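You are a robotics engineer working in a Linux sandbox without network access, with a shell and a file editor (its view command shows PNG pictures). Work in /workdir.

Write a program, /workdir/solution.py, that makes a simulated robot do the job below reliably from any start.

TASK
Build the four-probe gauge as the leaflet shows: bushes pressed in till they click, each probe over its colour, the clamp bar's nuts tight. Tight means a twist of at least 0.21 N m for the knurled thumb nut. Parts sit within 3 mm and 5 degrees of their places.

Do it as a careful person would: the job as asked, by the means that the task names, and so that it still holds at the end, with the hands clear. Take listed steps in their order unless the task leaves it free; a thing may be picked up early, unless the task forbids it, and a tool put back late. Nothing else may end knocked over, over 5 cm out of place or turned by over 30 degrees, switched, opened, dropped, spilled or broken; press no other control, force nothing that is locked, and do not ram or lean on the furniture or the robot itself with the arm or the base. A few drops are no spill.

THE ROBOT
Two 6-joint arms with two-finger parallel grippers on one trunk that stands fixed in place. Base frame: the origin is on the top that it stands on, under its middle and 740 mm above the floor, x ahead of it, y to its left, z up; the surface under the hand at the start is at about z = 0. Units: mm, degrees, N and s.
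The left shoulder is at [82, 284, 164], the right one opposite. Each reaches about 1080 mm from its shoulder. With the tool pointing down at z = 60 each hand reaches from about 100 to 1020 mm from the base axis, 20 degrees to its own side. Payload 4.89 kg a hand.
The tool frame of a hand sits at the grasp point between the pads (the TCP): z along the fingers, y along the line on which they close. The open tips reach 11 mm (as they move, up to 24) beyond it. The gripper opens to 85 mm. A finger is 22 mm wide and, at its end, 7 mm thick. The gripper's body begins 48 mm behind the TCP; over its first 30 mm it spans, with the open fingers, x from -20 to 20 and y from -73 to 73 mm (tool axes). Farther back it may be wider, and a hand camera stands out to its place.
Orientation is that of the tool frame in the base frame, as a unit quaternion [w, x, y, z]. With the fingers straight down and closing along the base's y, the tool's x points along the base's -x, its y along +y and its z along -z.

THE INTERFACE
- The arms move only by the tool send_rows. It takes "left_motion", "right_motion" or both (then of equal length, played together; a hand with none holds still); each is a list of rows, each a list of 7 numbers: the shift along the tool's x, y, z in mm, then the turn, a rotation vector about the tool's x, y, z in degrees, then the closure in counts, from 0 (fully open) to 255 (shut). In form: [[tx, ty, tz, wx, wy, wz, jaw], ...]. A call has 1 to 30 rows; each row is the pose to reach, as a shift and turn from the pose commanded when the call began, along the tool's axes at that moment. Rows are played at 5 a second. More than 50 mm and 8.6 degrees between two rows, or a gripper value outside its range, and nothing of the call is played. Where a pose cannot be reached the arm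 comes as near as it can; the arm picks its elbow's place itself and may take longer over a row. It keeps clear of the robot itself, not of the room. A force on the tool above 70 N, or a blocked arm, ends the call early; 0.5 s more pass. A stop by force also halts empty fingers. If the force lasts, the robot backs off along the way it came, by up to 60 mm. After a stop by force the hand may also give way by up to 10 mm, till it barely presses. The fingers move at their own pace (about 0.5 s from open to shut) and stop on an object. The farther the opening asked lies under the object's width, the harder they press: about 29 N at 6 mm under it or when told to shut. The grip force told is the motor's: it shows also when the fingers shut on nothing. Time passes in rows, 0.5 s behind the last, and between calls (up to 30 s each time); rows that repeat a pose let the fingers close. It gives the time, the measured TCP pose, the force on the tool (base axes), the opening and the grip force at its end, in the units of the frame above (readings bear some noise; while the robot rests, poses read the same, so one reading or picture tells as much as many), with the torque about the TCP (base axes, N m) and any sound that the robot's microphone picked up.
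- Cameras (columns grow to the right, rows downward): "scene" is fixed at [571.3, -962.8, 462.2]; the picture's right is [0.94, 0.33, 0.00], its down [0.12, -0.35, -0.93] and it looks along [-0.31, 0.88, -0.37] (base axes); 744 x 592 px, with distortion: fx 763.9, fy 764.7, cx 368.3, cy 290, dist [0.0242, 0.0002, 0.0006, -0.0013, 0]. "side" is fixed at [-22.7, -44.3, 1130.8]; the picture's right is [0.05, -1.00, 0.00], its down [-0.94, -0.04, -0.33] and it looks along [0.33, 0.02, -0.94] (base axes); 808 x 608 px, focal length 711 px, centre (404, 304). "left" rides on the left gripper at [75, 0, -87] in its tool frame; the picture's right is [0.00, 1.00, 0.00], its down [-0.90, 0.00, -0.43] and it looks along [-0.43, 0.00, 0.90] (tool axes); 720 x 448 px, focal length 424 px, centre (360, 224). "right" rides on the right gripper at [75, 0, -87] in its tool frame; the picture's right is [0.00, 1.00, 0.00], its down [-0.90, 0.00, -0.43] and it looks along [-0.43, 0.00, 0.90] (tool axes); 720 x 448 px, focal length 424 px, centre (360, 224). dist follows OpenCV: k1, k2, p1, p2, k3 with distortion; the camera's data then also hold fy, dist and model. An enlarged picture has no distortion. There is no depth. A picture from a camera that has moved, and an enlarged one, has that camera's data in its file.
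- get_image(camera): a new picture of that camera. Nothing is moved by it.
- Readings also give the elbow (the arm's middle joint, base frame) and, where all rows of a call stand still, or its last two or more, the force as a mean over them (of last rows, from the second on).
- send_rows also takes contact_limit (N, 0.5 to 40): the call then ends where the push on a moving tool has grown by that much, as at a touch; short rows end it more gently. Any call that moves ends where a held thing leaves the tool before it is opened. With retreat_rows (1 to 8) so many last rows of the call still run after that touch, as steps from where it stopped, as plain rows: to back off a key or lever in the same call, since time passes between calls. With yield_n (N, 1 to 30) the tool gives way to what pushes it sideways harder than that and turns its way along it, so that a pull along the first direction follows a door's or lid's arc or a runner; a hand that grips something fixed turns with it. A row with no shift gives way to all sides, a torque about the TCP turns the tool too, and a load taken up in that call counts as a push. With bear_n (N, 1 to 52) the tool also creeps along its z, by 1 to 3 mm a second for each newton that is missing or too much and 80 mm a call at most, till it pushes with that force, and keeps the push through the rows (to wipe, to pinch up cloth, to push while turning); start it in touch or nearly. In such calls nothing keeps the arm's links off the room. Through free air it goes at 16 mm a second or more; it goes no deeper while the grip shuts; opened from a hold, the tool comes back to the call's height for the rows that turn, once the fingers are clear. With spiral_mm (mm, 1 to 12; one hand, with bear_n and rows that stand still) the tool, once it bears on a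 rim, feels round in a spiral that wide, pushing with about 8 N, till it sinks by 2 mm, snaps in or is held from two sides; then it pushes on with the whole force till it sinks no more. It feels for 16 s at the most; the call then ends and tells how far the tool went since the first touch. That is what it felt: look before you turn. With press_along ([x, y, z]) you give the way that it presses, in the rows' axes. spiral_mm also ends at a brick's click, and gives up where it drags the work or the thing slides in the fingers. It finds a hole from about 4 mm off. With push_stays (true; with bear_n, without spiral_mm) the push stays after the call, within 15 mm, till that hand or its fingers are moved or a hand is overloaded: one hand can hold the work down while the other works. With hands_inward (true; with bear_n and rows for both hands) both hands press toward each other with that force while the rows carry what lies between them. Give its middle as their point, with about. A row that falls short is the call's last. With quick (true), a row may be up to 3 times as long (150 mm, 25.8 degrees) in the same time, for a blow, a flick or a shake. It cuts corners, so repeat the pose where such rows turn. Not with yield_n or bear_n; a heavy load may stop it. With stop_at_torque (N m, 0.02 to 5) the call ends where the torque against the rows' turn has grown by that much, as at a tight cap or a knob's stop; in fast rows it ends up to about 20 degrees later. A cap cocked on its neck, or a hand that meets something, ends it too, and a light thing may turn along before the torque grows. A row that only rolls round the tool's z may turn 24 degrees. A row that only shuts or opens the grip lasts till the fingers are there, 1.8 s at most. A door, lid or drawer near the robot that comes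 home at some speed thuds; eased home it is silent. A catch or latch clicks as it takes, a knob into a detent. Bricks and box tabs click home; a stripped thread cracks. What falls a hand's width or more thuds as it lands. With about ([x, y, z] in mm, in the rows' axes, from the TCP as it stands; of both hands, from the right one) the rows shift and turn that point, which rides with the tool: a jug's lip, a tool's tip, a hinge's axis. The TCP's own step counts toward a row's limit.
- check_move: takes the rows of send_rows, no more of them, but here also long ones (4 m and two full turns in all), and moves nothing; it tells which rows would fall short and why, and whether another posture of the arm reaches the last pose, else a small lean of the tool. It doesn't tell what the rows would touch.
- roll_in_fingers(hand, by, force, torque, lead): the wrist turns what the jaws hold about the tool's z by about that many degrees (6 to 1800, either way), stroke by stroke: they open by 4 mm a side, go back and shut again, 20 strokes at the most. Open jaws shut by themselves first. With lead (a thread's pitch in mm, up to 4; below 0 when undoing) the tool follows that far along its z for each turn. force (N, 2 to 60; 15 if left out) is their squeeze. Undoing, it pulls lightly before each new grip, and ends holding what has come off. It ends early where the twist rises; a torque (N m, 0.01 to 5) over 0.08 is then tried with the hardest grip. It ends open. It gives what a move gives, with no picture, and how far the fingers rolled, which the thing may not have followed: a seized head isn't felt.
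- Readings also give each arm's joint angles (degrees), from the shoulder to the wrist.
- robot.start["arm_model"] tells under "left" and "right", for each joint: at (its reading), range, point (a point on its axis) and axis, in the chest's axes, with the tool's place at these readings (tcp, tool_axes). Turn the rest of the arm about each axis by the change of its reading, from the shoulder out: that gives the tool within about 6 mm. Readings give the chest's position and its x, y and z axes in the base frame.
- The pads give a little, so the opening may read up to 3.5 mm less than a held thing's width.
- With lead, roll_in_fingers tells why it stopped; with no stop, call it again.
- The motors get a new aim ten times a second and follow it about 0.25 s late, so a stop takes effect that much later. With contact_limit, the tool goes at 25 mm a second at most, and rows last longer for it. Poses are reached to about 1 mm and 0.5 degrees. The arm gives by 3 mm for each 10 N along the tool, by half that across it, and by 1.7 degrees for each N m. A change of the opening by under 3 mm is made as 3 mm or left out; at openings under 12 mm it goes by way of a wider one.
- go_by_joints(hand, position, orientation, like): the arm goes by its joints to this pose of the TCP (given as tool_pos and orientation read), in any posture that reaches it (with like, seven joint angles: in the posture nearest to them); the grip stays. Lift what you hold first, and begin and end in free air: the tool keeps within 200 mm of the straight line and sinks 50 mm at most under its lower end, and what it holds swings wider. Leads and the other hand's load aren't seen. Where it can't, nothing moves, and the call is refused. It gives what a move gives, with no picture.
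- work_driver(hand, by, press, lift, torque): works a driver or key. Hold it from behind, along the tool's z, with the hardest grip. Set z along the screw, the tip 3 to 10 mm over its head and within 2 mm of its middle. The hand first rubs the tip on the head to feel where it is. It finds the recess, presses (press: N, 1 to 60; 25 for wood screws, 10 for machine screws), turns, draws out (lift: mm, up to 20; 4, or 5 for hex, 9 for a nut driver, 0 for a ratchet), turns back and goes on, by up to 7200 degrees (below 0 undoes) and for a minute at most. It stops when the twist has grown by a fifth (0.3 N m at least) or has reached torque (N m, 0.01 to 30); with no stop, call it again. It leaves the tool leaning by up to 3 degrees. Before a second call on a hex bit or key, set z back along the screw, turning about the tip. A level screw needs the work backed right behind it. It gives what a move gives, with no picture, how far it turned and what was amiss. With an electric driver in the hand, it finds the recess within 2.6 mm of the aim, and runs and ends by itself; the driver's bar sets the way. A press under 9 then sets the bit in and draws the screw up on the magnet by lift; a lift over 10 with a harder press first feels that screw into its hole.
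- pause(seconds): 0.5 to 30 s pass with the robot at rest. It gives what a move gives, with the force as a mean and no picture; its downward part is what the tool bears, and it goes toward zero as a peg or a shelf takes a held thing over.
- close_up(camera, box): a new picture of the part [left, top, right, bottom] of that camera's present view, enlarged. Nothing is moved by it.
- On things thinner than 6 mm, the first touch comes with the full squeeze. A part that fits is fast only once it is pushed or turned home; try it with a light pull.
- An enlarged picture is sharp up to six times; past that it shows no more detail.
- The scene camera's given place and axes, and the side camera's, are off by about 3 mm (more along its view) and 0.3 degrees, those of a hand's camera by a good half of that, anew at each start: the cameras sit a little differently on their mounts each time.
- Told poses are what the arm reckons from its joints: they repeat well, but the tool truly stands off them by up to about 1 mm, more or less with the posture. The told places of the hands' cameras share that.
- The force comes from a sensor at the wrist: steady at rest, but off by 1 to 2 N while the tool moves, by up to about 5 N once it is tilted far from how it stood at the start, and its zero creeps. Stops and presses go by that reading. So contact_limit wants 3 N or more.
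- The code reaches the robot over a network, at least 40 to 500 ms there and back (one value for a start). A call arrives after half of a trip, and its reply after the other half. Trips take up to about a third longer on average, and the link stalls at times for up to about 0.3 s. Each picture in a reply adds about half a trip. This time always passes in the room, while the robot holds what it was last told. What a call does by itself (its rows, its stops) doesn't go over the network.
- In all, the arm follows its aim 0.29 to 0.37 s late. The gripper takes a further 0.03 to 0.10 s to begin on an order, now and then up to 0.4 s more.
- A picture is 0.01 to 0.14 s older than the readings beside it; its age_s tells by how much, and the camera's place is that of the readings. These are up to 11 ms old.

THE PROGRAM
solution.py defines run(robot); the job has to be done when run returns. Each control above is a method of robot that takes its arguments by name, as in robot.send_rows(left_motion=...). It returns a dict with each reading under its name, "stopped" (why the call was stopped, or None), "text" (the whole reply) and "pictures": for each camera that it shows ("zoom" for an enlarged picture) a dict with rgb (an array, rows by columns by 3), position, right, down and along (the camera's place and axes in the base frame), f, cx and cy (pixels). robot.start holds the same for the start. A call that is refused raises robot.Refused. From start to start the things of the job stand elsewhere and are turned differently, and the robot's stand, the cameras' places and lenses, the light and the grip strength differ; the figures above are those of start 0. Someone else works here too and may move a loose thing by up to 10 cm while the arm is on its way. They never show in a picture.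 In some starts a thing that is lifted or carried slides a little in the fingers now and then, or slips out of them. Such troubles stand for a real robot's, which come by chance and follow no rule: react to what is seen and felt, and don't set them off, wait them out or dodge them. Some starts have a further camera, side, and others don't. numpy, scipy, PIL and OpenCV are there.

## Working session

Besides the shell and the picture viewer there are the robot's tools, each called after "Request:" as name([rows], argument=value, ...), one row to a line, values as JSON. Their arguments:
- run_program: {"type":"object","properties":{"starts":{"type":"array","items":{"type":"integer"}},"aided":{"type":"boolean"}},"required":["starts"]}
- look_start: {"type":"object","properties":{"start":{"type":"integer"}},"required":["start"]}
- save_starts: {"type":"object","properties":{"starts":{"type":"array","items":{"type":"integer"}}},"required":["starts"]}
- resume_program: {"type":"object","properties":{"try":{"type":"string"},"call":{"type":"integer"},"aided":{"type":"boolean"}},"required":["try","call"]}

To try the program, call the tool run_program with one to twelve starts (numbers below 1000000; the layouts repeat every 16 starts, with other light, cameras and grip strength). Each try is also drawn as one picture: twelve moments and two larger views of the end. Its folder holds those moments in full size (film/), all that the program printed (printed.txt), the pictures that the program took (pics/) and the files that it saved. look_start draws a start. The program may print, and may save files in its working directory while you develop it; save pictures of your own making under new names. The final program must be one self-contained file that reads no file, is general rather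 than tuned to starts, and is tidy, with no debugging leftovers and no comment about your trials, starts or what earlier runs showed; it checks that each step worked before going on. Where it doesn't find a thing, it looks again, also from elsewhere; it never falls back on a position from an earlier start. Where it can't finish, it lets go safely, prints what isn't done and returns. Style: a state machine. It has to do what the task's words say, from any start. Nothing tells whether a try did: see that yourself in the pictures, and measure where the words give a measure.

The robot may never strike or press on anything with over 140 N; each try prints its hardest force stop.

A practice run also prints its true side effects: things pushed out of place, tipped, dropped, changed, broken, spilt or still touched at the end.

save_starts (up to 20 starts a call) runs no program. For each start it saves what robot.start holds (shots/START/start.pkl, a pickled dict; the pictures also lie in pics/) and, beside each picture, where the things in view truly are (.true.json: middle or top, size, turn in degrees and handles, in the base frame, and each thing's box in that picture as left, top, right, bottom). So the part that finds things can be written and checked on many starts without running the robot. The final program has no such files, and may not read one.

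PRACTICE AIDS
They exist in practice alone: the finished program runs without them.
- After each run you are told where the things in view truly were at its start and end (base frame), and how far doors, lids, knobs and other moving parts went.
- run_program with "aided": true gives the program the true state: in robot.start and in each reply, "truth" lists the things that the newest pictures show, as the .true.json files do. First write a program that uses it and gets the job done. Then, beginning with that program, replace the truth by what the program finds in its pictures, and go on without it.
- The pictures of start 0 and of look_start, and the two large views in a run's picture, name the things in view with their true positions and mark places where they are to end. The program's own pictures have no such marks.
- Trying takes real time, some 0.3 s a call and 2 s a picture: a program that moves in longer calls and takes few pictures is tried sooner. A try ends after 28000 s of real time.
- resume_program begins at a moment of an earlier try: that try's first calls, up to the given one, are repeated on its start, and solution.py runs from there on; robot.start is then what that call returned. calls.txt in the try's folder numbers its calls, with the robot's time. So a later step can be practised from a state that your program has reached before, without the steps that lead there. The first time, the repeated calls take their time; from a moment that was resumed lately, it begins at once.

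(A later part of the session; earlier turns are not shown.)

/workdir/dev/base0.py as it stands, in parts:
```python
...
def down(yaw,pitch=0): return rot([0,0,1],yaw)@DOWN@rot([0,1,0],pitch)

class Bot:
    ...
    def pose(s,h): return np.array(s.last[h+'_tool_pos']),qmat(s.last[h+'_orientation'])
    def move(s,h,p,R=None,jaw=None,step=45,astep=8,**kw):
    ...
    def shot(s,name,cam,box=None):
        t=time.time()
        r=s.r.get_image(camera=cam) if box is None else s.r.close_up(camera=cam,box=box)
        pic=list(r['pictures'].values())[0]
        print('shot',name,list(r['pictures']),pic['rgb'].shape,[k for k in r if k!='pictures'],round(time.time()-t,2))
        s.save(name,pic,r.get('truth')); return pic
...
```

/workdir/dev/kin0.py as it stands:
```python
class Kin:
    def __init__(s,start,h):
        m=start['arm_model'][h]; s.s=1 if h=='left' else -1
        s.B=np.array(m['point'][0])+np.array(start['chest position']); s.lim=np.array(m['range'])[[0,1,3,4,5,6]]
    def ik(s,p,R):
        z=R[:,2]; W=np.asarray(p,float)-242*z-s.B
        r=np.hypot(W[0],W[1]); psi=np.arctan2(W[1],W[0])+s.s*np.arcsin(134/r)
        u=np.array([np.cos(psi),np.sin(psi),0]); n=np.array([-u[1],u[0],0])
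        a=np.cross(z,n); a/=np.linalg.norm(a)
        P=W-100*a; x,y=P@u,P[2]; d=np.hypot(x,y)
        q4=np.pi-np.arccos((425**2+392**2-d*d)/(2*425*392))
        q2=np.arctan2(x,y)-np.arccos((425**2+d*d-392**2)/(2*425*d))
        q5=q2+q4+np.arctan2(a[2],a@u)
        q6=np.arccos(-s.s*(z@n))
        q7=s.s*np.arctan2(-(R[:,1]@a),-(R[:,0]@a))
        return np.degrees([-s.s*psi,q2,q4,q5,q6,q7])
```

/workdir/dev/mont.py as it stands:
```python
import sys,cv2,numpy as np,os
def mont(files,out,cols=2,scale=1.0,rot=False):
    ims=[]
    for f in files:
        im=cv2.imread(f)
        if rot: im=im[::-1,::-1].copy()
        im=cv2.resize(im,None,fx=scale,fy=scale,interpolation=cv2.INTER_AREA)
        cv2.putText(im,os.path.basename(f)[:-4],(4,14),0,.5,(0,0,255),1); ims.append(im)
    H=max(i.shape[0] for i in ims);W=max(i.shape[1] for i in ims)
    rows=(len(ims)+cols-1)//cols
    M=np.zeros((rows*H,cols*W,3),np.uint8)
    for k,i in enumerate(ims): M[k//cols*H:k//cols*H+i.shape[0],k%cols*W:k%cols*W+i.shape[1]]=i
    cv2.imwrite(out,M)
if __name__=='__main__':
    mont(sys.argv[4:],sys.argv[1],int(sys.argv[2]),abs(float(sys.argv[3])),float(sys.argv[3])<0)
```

View /workdir/v/a.png

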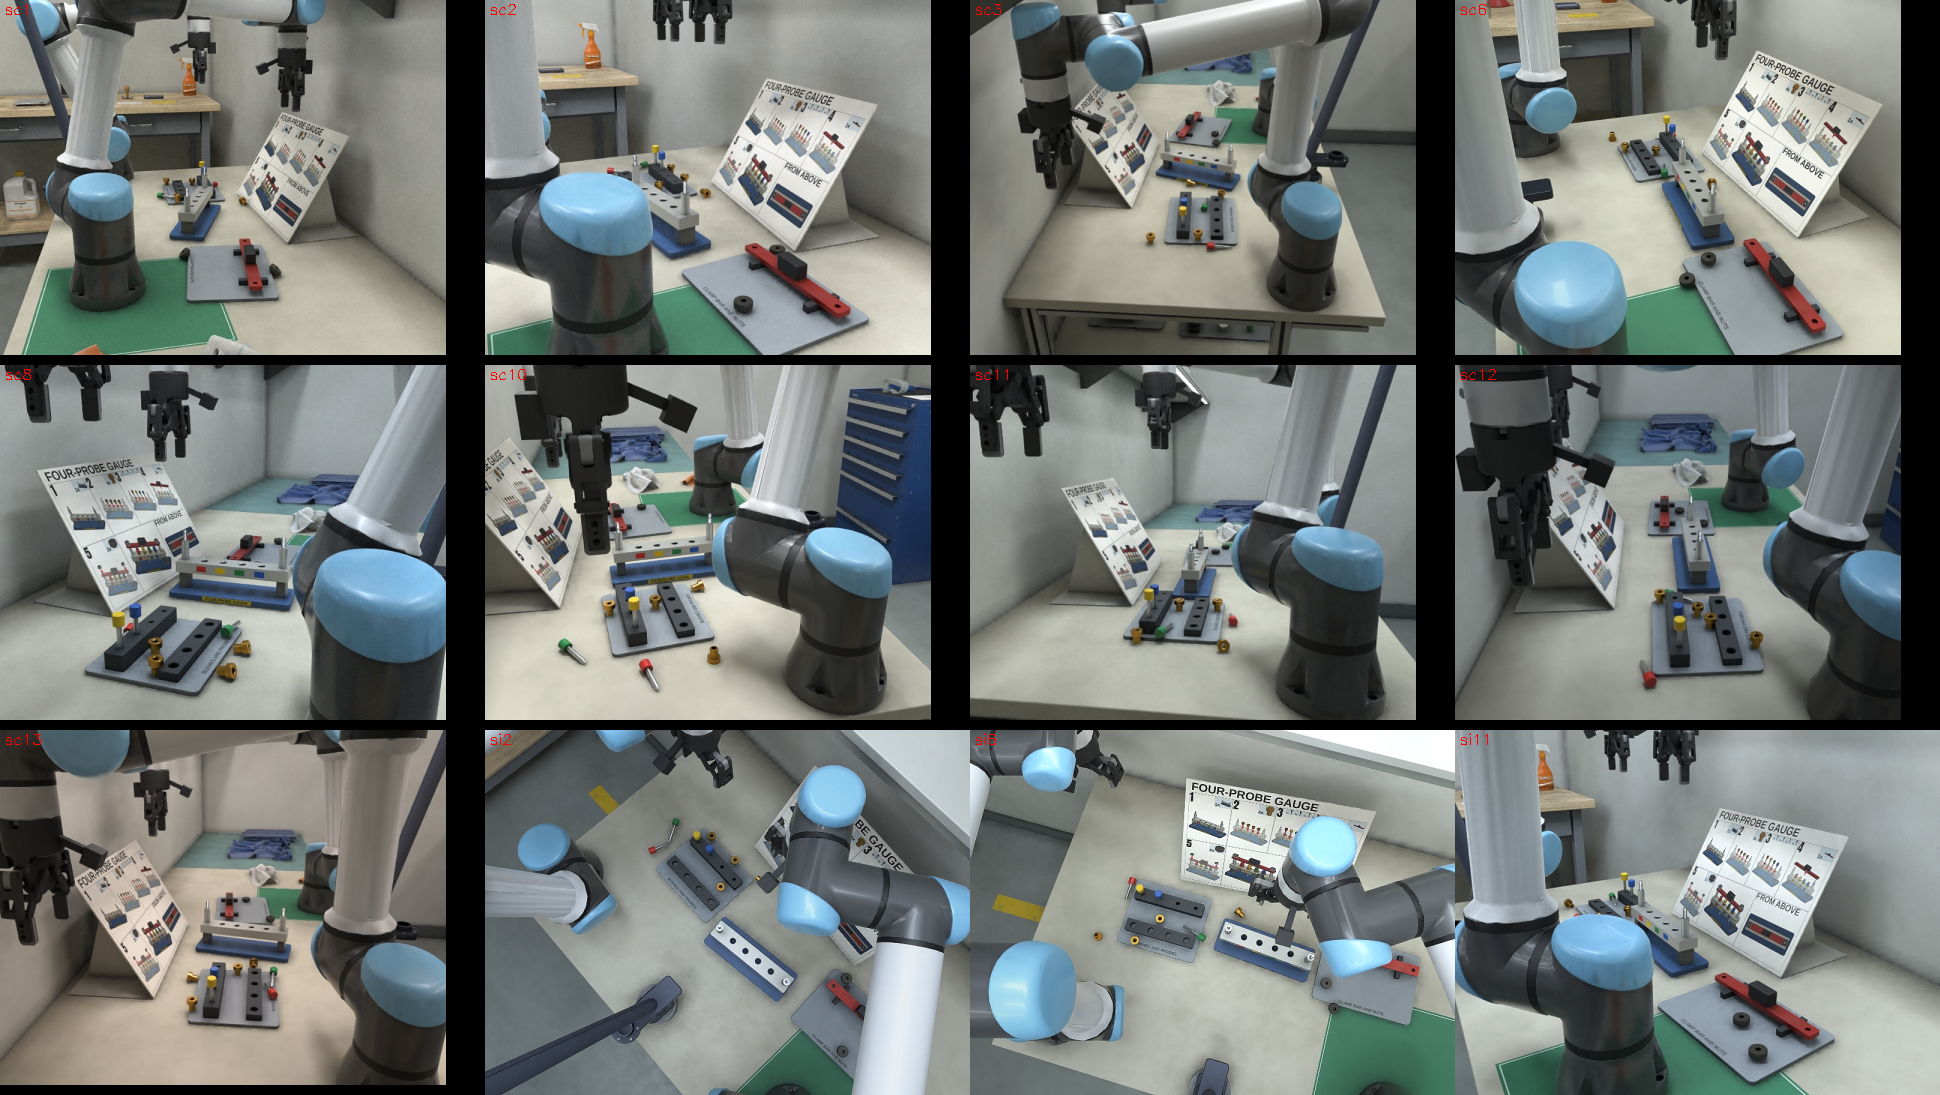

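```bash
cd /workdir; cat dev/base0.py dev/kin0.py > solution.py; cat >> solution.py <<'EOF'
def J(g): return int(round(255*(1-g/85)))
def run(robot):
    b=Bot(robot); Z=np.array([0,0,1.])
    T={t['name']:t for t in robot.start['truth']}; fr=T['gauge frame']
    F=np.array(fr['centre'])*[1,1,0]; yaw=fr['yaw']; a=np.radians(yaw); ex=np.array([np.cos(a),np.sin(a),0]); ey=np.cross(Z,ex)
    for h,s in (('left',1),('right',-1)):
        b.move(h,b.pose(h)[0]*[0,1,1]+[350,0,-10]); b.move(h,[370,s*300,270],down(0))
    for h,s in (('left',1),('right',-1)):
        b.move(h,[350,s*150,300],down(0,-30)); b.move(h,[370,s*100,380],down(0,-80)); b.shot(h+'_up0',h)
        b.move(h,[370,s*100,380],down(s*30,-80)); b.shot(h+'_up1',h)
        b.move(h,[370,s*100,480],down(0,-80)); b.shot(h+'_up2',h)
        b.move(h,[350,s*150,300],down(0,-30))
        b.move(h,[370,s*300,270],down(0))
    h='left'
    b.move(h,[250,100,200],down(0))
    for mode,yw in (('y',-90),('x',0)):
        for depth in ([3,6,9,14,20,28,36,44] if mode=='y' else [3,12,25,36,44]):
            P=F-ey*(22+(62 if mode=='y' else 28))+Z*(72-depth+23.3)
            if mode=='y': P=F+ey*(22+62)+Z*(72-depth+23.3)
            sg=-1 if mode=='y' else 1
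            b.move(h,P*[1,1,0]+Z*170,down(yw),jaw=J(30)); b.move(h,P)
            r=b.move(h,P+sg*ey*(44 if mode=='y' else 22),contact_limit=3,step=2)
            print('## side',mode,depth,round(abs((b.pose(h)[0]-F)@ey)-22,2),r[h+'_wrist_force'],r[h+'_finger_gap'],bool(r['stopped']))
            b.move(h,P)
        b.move(h,P*[1,1,0]+Z*200)
EOF
```

```text
(no output)
```

Request:
run_program(starts=[12], aided=true)

```text
start 12: the program ran to its end; ended at 125 s after 77 calls; force stops 0; side effects: none; picture: runs/007_start12/film.png
truly, at the start (base frame, mm): gauge frame middle [258.0, -31.0, 67.0], turned -90.0 degrees; red gauge probe middle [368.0, 326.0, 7.0], turned -160.0 degrees; yellow gauge probe middle [313.0, 301.0, 48.0], turned -90.0 degrees; green gauge probe middle [303.0, 121.0, 12.0], turned 49.0 degrees; blue gauge probe middle [313.0, 253.0, 45.0], turned -90.0 degrees; red clamp bar middle [316.0, -315.0, 37.0], turned -92.0 degrees; brass guide bush middle [341.0, 132.0, 21.0], turned -92.0 degrees; brass guide bush middle [271.0, 182.0, 21.0], turned 105.0 degrees; brass guide bush middle [181.0, 277.0, 21.0], turned -64.0 degrees; brass guide bush middle [252.0, 219.0, 21.0], turned -179.0 degrees; knurled thumb nut middle [213.0, -235.0, 16.0], turned 29.0 degrees; knurled thumb nut middle [272.0, -332.0, 16.0], turned -72.0 degrees; leaflet middle [527.0, -66.0, 133.0], turned -90.0 degrees; bush board middle [268.0, 229.0, 17.0], turned -90.0 degrees; clamp bar board middle [271.0, -314.0, 10.0], turned -92.0 degrees
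truly, at the end (base frame, mm): gauge frame middle [258.0, -31.0, 67.0], turned -90.0 degrees; red gauge probe middle [368.0, 326.0, 7.0], turned -160.0 degrees; yellow gauge probe middle [313.0, 301.0, 48.0], turned -90.0 degrees; green gauge probe middle [303.0, 121.0, 12.0], turned 49.0 degrees; blue gauge probe middle [313.0, 253.0, 45.0], turned -90.0 degrees; red clamp bar middle [316.0, -315.0, 37.0], turned -92.0 degrees; brass guide bush middle [341.0, 132.0, 21.0], turned -92.0 degrees; brass guide bush middle [271.0, 182.0, 21.0], turned 105.0 degrees; brass guide bush middle [181.0, 277.0, 21.0], turned -64.0 degrees; brass guide bush middle [252.0, 219.0, 21.0], turned -179.0 degrees; knurled thumb nut middle [213.0, -235.0, 16.0], turned 29.0 degrees; knurled thumb nut middle [272.0, -332.0, 16.0], turned -72.0 degrees; clamp bar board middle [271.0, -314.0, 10.0], turned -92.0 degrees; leaflet middle [527.0, -66.0, 133.0], turned -90.0 degrees; bush board middle [268.0, 229.0, 17.0], turned -90.0 degrees
.9 [] 1.37
## side x 12 10.9 [-1.4, -0.3, 0.4] 30.2 True
move left [208.  -31.   83.3] err [-0.5  0.5  0.4] [ 0.   -0.11  0.  ] [55.3, 8.1, 0.0, 123.3, 131.5, 89.8, 55.4] None 104.8 [] 0.51
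move left [208. -31. 170.] err [-0.8  0.2  0.3] [0.   0.   0.11] [55.5, 0.7, 0.0, 116.1, 116.7, 90.0, 55.6] None 105.9 [] 0.55
move left [208.  -31.   70.3] err [-0.5  0.4  0.1] [0.23 0.11 0.11] [55.5, 9.7, 0.0, 123.8, 133.2, 90.1, 55.6] None 107.2 [] 1.12
move left [230.  -31.   70.3] err [-5.3  0.3  0. ] [0.23 0.   0.11] [53.8, 10.4, 0.0, 123.0, 133.2, 90.1, 53.8] stopped in row 11 (left hand): the force on the tool changed by as much as was asked; the commanded pose now lies on the row's line, as far along as the tool got 109.9 [] 1.34
## side x 25 11.3 [-1.1, -0.7, 0.1] 30.2 True
move left [208.  -31.   70.3] err [ 0.4 -0.1 -0.1] [0. 0. 0.] [55.4, 9.8, 0.0, 123.8, 133.5, 90.1, 55.5] None 110.8 [] 0.53
move left [208. -31. 170.] err [-0.4  0.2  0. ] [-0.11 -0.11  0.11] [55.5, 0.6, 0.0, 116.2, 117.0, 90.0, 55.6] None 112.2 [] 0.65
move left [208.  -31.   59.3] err [0.4 0.2 0.6] [ 0.   -0.11  0.11] [55.4, 10.9, 0.0, 124.5, 135.4, 90.1, 55.5] None 113.5 [] 1.09
move left [230.  -31.   59.3] err [-5.3 -0.4  0.5] [-0.11 -0.11  0.11] [53.8, 11.6, 0.0, 123.7, 135.4, 90.0, 53.8] stopped in row 11 (left hand): the force on the tool changed by as much as was asked; the commanded pose now lies on the row's line, as far along as the tool got 116.2 [] 1.46
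## side x 36 11.3 [-0.1, -0.4, 0.5] 30.2 True
move left [208.  -31.   59.3] err [ 0.4  0.  -0.4] [ 0.   -0.11  0.  ] [55.5, 11.0, 0.0, 124.7, 135.8, 90.1, 55.6] None 117.1 [] 0.54
move left [208. -31. 170.] err [-0.5  1.  -0.1] [-0.11 -0.11  0.11] [55.4, 0.6, 0.0, 116.4, 117.1, 90.0, 55.5] None 118.4 [] 0.68
move left [208.  -31.   51.3] err [-0.4  0.7 -0.5] [ 0.   -0.11  0.11] [55.5, 11.9, 0.0, 125.2, 137.1, 90.1, 55.5] None 119.7 [] 1.23
move left [230.  -31.   51.3] err [-7.9  0.5 -0.6] [ 0.   -0.11  0.11] [54.0, 12.4, 0.0, 124.5, 137.0, 90.1, 54.1] stopped in row 9 (left hand): the force on the tool changed by as much as was asked; the commanded pose now lies on the row's line, as far along as the tool got 122.2 [] 1.39
## side x 44 13.9 [0.2, -0.4, 0.3] 30.2 True
move left [208.  -31.   51.3] err [ 0.  -0.1  1. ] [-0.11 -0.11 -0.  ] [55.5, 11.8, 0.0, 125.1, 137.0, 90.1, 55.6] None 123.1 [] 0.5
move left [208. -31. 200.] err [-0.4  0.3  0.2] [-0.11 -0.   -0.  ] [55.5, -1.2, 0.0, 113.3, 112.2, 90.0, 55.6] None 124.6 [] 0.72
```

```bash
cd /workdir/runs/007_start12; grep -E '^##' printed.txt; grep -n stopped printed.txt | grep -v '^[0-9]*:shot' | grep -v changed | cut -c1-300; grep '^move' printed.txt | head -16 | cut -c1-150; python3 ../../dev/mont.py ../../v/a.png 2 -1 left_up0.png right_up0.png left_up1.png right_up1.png left_up2.png right_up2.png
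```

```text
## side y 3 23.7 [1.2, -0.2, 0.6] 29.9 True
## side y 6 25.7 [0.5, -0.5, 0.2] 30.2 True
## side y 9 28.0 [1.5, -0.4, 0.7] 29.9 True
## side y 14 28.3 [1.0, -0.4, -0.2] 29.9 True
## side y 20 28.4 [2.0, -1.0, 0.2] 29.9 True
## side y 28 28.3 [1.0, -0.3, 0.9] 29.9 True
## side y 36 29.3 [1.7, -0.3, 0.0] 29.9 True
## side y 44 41.2 [0.2, 0.0, 0.2] 30.2 True
## side x 3 11.3 [-1.1, -0.5, 0.6] 30.2 True
## side x 12 10.9 [-1.4, -0.3, 0.4] 30.2 True
## side x 25 11.3 [-1.1, -0.7, 0.1] 30.2 True
## side x 36 11.3 [-0.1, -0.4, 0.5] 30.2 True
## side x 44 13.9 [0.2, -0.4, 0.3] 30.2 True
move left [350.  426.6 258.7] err [-0.3 -0.2 -0.3] [ 0.   -0.23  0.  ] [-29.0, -33.7, 0.0, 126.3, 92.7, 89.8, -29.0] None 1.5 [] 1.15
move left [370 300 270] err [ 0.2 -0.1 -0.1] [0.23 0.11 0.  ] [-2.4, -25.9, 0.0, 120.9, 95.0, 90.2, -2.3] None 2.8 [] 0.94
move right [ 350.  -116.1  271.2] err [ 0.1 -0.1  0.5] [ 0.11 -0.23  0.  ] [27.7, -12.1, 0.0, 111.8, 100.0, 90.1, 27.7] None 4.5 [] 0.92
move right [ 370 -300  270] err [-0.4  0.   0.1] [0.34 0.   0.  ] [-2.9, -26.2, 0.0, 121.0, 94.9, 89.7, -3.0] None 6.2 [] 1.04
move left [350 150 300] err [-0.6 -0.4  0.4] [0.08 0.2  0.14] [33.2, -25.7, 0.0, 127.4, 127.3, 105.9, 29.7] None 7.7 [] 1.25
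move left [370 100 380] err [ 0.3  0.5 -0.4] [0.18 0.14 0.15] [53.2, -2.9, 0.0, 134.7, 205.1, 142.1, 13.3] None 9.9 [] 1.04
move left [370 100 380] err [ 0.  -0.3 -0.1] [  0.08   0.18 -14.59] [58.2, 1.8, 0.0, 127.9, 187.5, 160.8, 30.7] None 11.3 [] 0.82
move left [370 100 480] err [-0.5 -0.6  0.2] [  0.37   0.14 -14.38] [43.9, -20.6, 0.0, 131.0, 188.7, 119.1, 5.4] None 13.0 [] 0.84
move left [350 150 300] err [12.9  3.4  0.5] [  0.03  -0.03 -14.74] [25.3, -28.4, 0.0, 129.7, 130.8, 95.2, 9.1] None 15.3 [] 1.16
move left [370 300 270] err [49.4 -6.4 -0.3] [ -0.23  -0.11 -14.7 ] [-1.4, -18.1, 0.0, 116.4, 98.4, 89.7, -16.0] None 16.8 [] 0.72
move right [ 350 -150  300] err [-0.6 -0.2 -0.2] [ 0.14  0.09 -0.08] [33.0, -25.9, 0.0, 127.7, 127.6, 105.7, 29.4] None 18.4 [] 1.33
move right [ 370 -100  380] err [ 0.3 -0.6 -0.3] [-0.07  0.23  0.09] [53.1, -3.0, 0.0, 134.8, 205.1, 141.9, 13.2] None 20.5 [] 1.16
move right [ 370 -100  380] err [ 0.  -0.4 -0.3] [ 0.09  0.13 14.74] [58.1, 1.8, 0.0, 128.1, 188.0, 160.7, 30.5] None 22.0 [] 0.82
move right [ 370 -100  480] err [0.  0.4 0. ] [ 0.14  0.06 14.67] [43.4, -20.8, 0.0, 131.2, 188.8, 118.2, 5.7] None 23.6 [] 0.77
move right [ 350 -150  300] err [13.3 -3.9 -0.2] [ 0.   -0.03 14.63] [25.2, -28.5, 0.0, 129.9, 131.1, 95.3, 9.2] None 25.9 [] 1.3
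move right [ 370 -300  270] err [50.2  6.2 -0.4] [ 0.23 -0.11 14.7 ] [-1.4, -17.9, 0.0, 116.3, 98.3, 89.8, -16.1] None 27.4 [] 0.75
```

View /workdir/v/a.png

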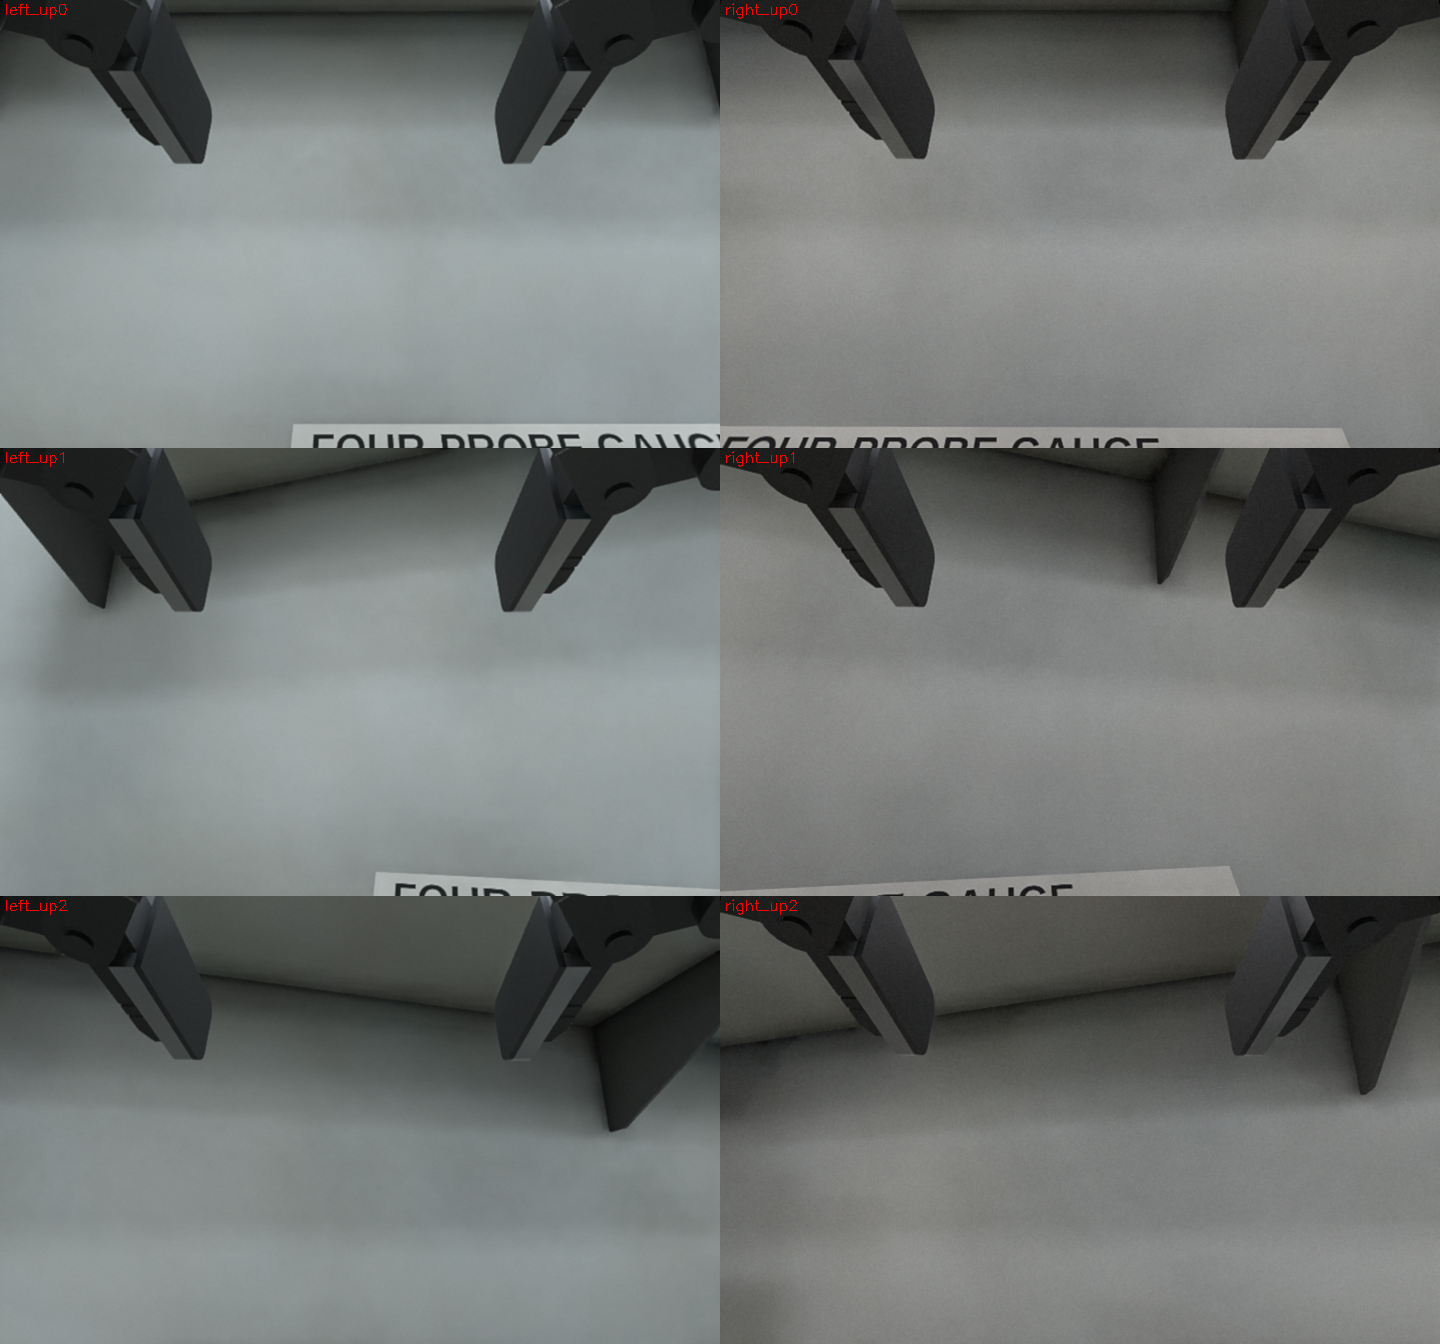

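```bash
cd /workdir; ls; ls runs dev v | head -120; cat dev/base0.py; cat dev/kin0.py; cat dev/meas.py; cat dev/mont.py
```

```text
dev
pics
runs
shots
solution.py
start0
v
dev:
base0.py
kin0.py
meas.py
mont.py

runs:
002_start0
003_start13
004_start9
005_start13
006_start12
007_start12

v:
a.png
b.png
c.png
m0.png
m1.png
import numpy as np, cv2, pickle, time
from scipy.spatial.transform import Rotation as Rot, Slerp

def qmat(q): return Rot.from_quat([q[1],q[2],q[3],q[0]]).as_matrix()
def mquat(R):
    q=Rot.from_matrix(R).as_quat(); return [q[3],q[0],q[1],q[2]]
def rot(axis,deg):
    a=np.asarray(axis,float); return Rot.from_rotvec(a/np.linalg.norm(a)*np.radians(deg)).as_matrix()
DOWN=np.array([[-1.,0,0],[0,1,0],[0,0,-1]])
def down(yaw,pitch=0): return rot([0,0,1],yaw)@DOWN@rot([0,1,0],pitch)

class Bot:
    def __init__(s,robot):
        s.r=robot; s.last=robot.start; s.jaw={'left':0,'right':0}; s.n=0; s.cmd={h:s.pose(h) for h in s.jaw}
    def pose(s,h): return np.array(s.last[h+'_tool_pos']),qmat(s.last[h+'_orientation'])
    def move(s,h,p,R=None,jaw=None,step=45,astep=8,**kw):
        p0,R0=s.cmd[h]; R=R0 if R is None else R
        if jaw is not None: s.jaw[h]=jaw
        d=R0.T@(np.asarray(p,float)-p0); w=np.degrees(Rot.from_matrix(R0.T@R).as_rotvec())
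        n=max(1,int(np.ceil(max(np.linalg.norm(d)/step,np.linalg.norm(w)/astep))))
        rows=[list(map(float,np.r_[d*k/n,w*k/n,s.jaw[h]])) for k in range(1,n+1)]
        t=time.time()
        s.last=s.r.send_rows(**{h+'_motion':rows},**kw)
        s.cmd[h]=(np.asarray(p,float),R) if not s.last['stopped'] else s.pose(h)
        print('move',h,np.round(p,1),'err',np.round(s.pose(h)[0]-p,1),np.round(np.degrees(Rot.from_matrix(s.pose(h)[1]@R.T).as_rotvec()),2),s.last[h+'_joint angles'],s.last['stopped'],s.last['clock'],list(s.last.get('pictures',{})),round(time.time()-t,2))
        return s.last
    def save(s,name,pic,extra=None):
        cv2.imwrite(name+'.png',pic['rgb'][:,:,::-1].copy())
        d={k:v for k,v in pic.items() if k!='rgb'}; d['read']={k:v for k,v in s.last.items() if k!='pictures'}; d['extra']=extra
        pickle.dump(d,open(name+'.pkl','wb'))
    def shot(s,name,cam,box=None):
        t=time.time()
        r=s.r.get_image(camera=cam) if box is None else s.r.close_up(camera=cam,box=box)
        pic=list(r['pictures'].values())[0]
        print('shot',name,list(r['pictures']),pic['rgb'].shape,[k for k in r if k!='pictures'],round(time.time()-t,2))
        s.save(name,pic,r.get('truth')); return pic
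def proj(pic,P):
    d=np.asarray(P,float)-pic['position']; z=d@pic['along']
    return np.stack([pic['cx']+pic['f']*(d@pic['right'])/z,pic['cy']+pic['f']*(d@pic['down'])/z],-1)
def zoom_at(b,name,pic,cam,P,w):
    u,v=proj(pic,P); h=w*448/720
    u=np.clip(u,w/2,720-w/2); v=np.clip(v,h/2,448-h/2)
    return b.shot(name,cam,[int(u-w/2),int(v-h/2),int(u+w/2),int(v+h/2)])
def look(b,h,P,dist,yaw,pitch,**kw):
    R=down(yaw,pitch); al=R@np.array([-.43,0,.9]); al/=np.linalg.norm(al)
    cam=np.asarray(P,float)-dist*al
    return b.move(h,cam-R@np.array([75,0,-87.]),R,**kw)
class Kin:
    def __init__(s,start,h):
        m=start['arm_model'][h]; s.s=1 if h=='left' else -1
        s.B=np.array(m['point'][0])+np.array(start['chest position']); s.lim=np.array(m['range'])[[0,1,3,4,5,6]]
    def ik(s,p,R):
        z=R[:,2]; W=np.asarray(p,float)-242*z-s.B
        r=np.hypot(W[0],W[1]); psi=np.arctan2(W[1],W[0])+s.s*np.arcsin(134/r)
        u=np.array([np.cos(psi),np.sin(psi),0]); n=np.array([-u[1],u[0],0])
        a=np.cross(z,n); a/=np.linalg.norm(a)
        P=W-100*a; x,y=P@u,P[2]; d=np.hypot(x,y)
        q4=np.pi-np.arccos((425**2+392**2-d*d)/(2*425*392))
        q2=np.arctan2(x,y)-np.arccos((425**2+d*d-392**2)/(2*425*d))
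        q5=q2+q4+np.arctan2(a[2],a@u)
        q6=np.arccos(-s.s*(z@n))
        q7=s.s*np.arctan2(-(R[:,1]@a),-(R[:,0]@a))
        return np.degrees([-s.s*psi,q2,q4,q5,q6,q7])
import numpy as np, cv2, pickle
exec(open('/workdir/dev/base0.py').read())
np.set_printoptions(precision=2,suppress=True,linewidth=160)
def load(f):
    d=pickle.load(open(f+'.pkl','rb')); d['rgb']=cv2.imread(f+'.png')[:,:,::-1].copy(); return d
def rect(pic,o,ex,ey,xr,yr,s,grid=10):
    xs=np.arange(xr[0],xr[1],1/s); ys=np.arange(yr[1],yr[0],-1/s)
    X,Y=np.meshgrid(xs,ys); P=np.asarray(o,float)+X[...,None]*np.asarray(ex,float)+Y[...,None]*np.asarray(ey,float)
    uv=proj(pic,P).astype(np.float32)-.5
    im=cv2.remap(pic['rgb'],uv[...,0],uv[...,1],cv2.INTER_CUBIC)[:,:,::-1].copy()
    im=(255*(im/255.)**.7).astype(np.uint8)
    ov=im.copy()
    for x in np.arange(np.ceil(xr[0]/grid)*grid,xr[1],grid):
        u=int(round((x-xr[0])*s)); cv2.line(ov,(u,0),(u,im.shape[0]),(0,255,0) if x else (0,0,255),1)
    for y in np.arange(np.ceil(yr[0]/grid)*grid,yr[1],grid):
        v=int(round((yr[1]-y)*s)); cv2.line(ov,(0,v),(im.shape[1],v),(0,255,0) if y else (0,0,255),1)
    im=cv2.addWeighted(im,.7,ov,.3,0)
    for x in np.arange(np.ceil(xr[0]/grid)*grid,xr[1],grid): cv2.putText(im,str(int(x)),(int((x-xr[0])*s)+1,10),0,.33,(255,0,255),1)
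    for y in np.arange(np.ceil(yr[0]/grid)*grid,yr[1],grid): cv2.putText(im,str(int(y)),(1,int((yr[1]-y)*s)-1),0,.33,(255,0,255),1)
    return im
def stack(ims,h=False):
    if h:
        H=max(i.shape[0] for i in ims); return np.hstack([np.pad(i,((0,H-i.shape[0]),(0,4),(0,0))) for i in ims])
    W=max(i.shape[1] for i in ims); return np.vstack([np.pad(i,((0,4),(0,W-i.shape[1]),(0,0))) for i in ims])
import sys,cv2,numpy as np,os
def mont(files,out,cols=2,scale=1.0,rot=False):
    ims=[]
    for f in files:
        im=cv2.imread(f)
        if rot: im=im[::-1,::-1].copy()
        im=cv2.resize(im,None,fx=scale,fy=scale,interpolation=cv2.INTER_AREA)
        cv2.putText(im,os.path.basename(f)[:-4],(4,14),0,.5,(0,0,255),1); ims.append(im)
    H=max(i.shape[0] for i in ims);W=max(i.shape[1] for i in ims)
    rows=(len(ims)+cols-1)//cols
    M=np.zeros((rows*H,cols*W,3),np.uint8)
    for k,i in enumerate(ims): M[k//cols*H:k//cols*H+i.shape[0],k%cols*W:k%cols*W+i.shape[1]]=i
    cv2.imwrite(out,M)
if __name__=='__main__':
    mont(sys.argv[4:],sys.argv[1],int(sys.argv[2]),abs(float(sys.argv[3])),float(sys.argv[3])<0)
```

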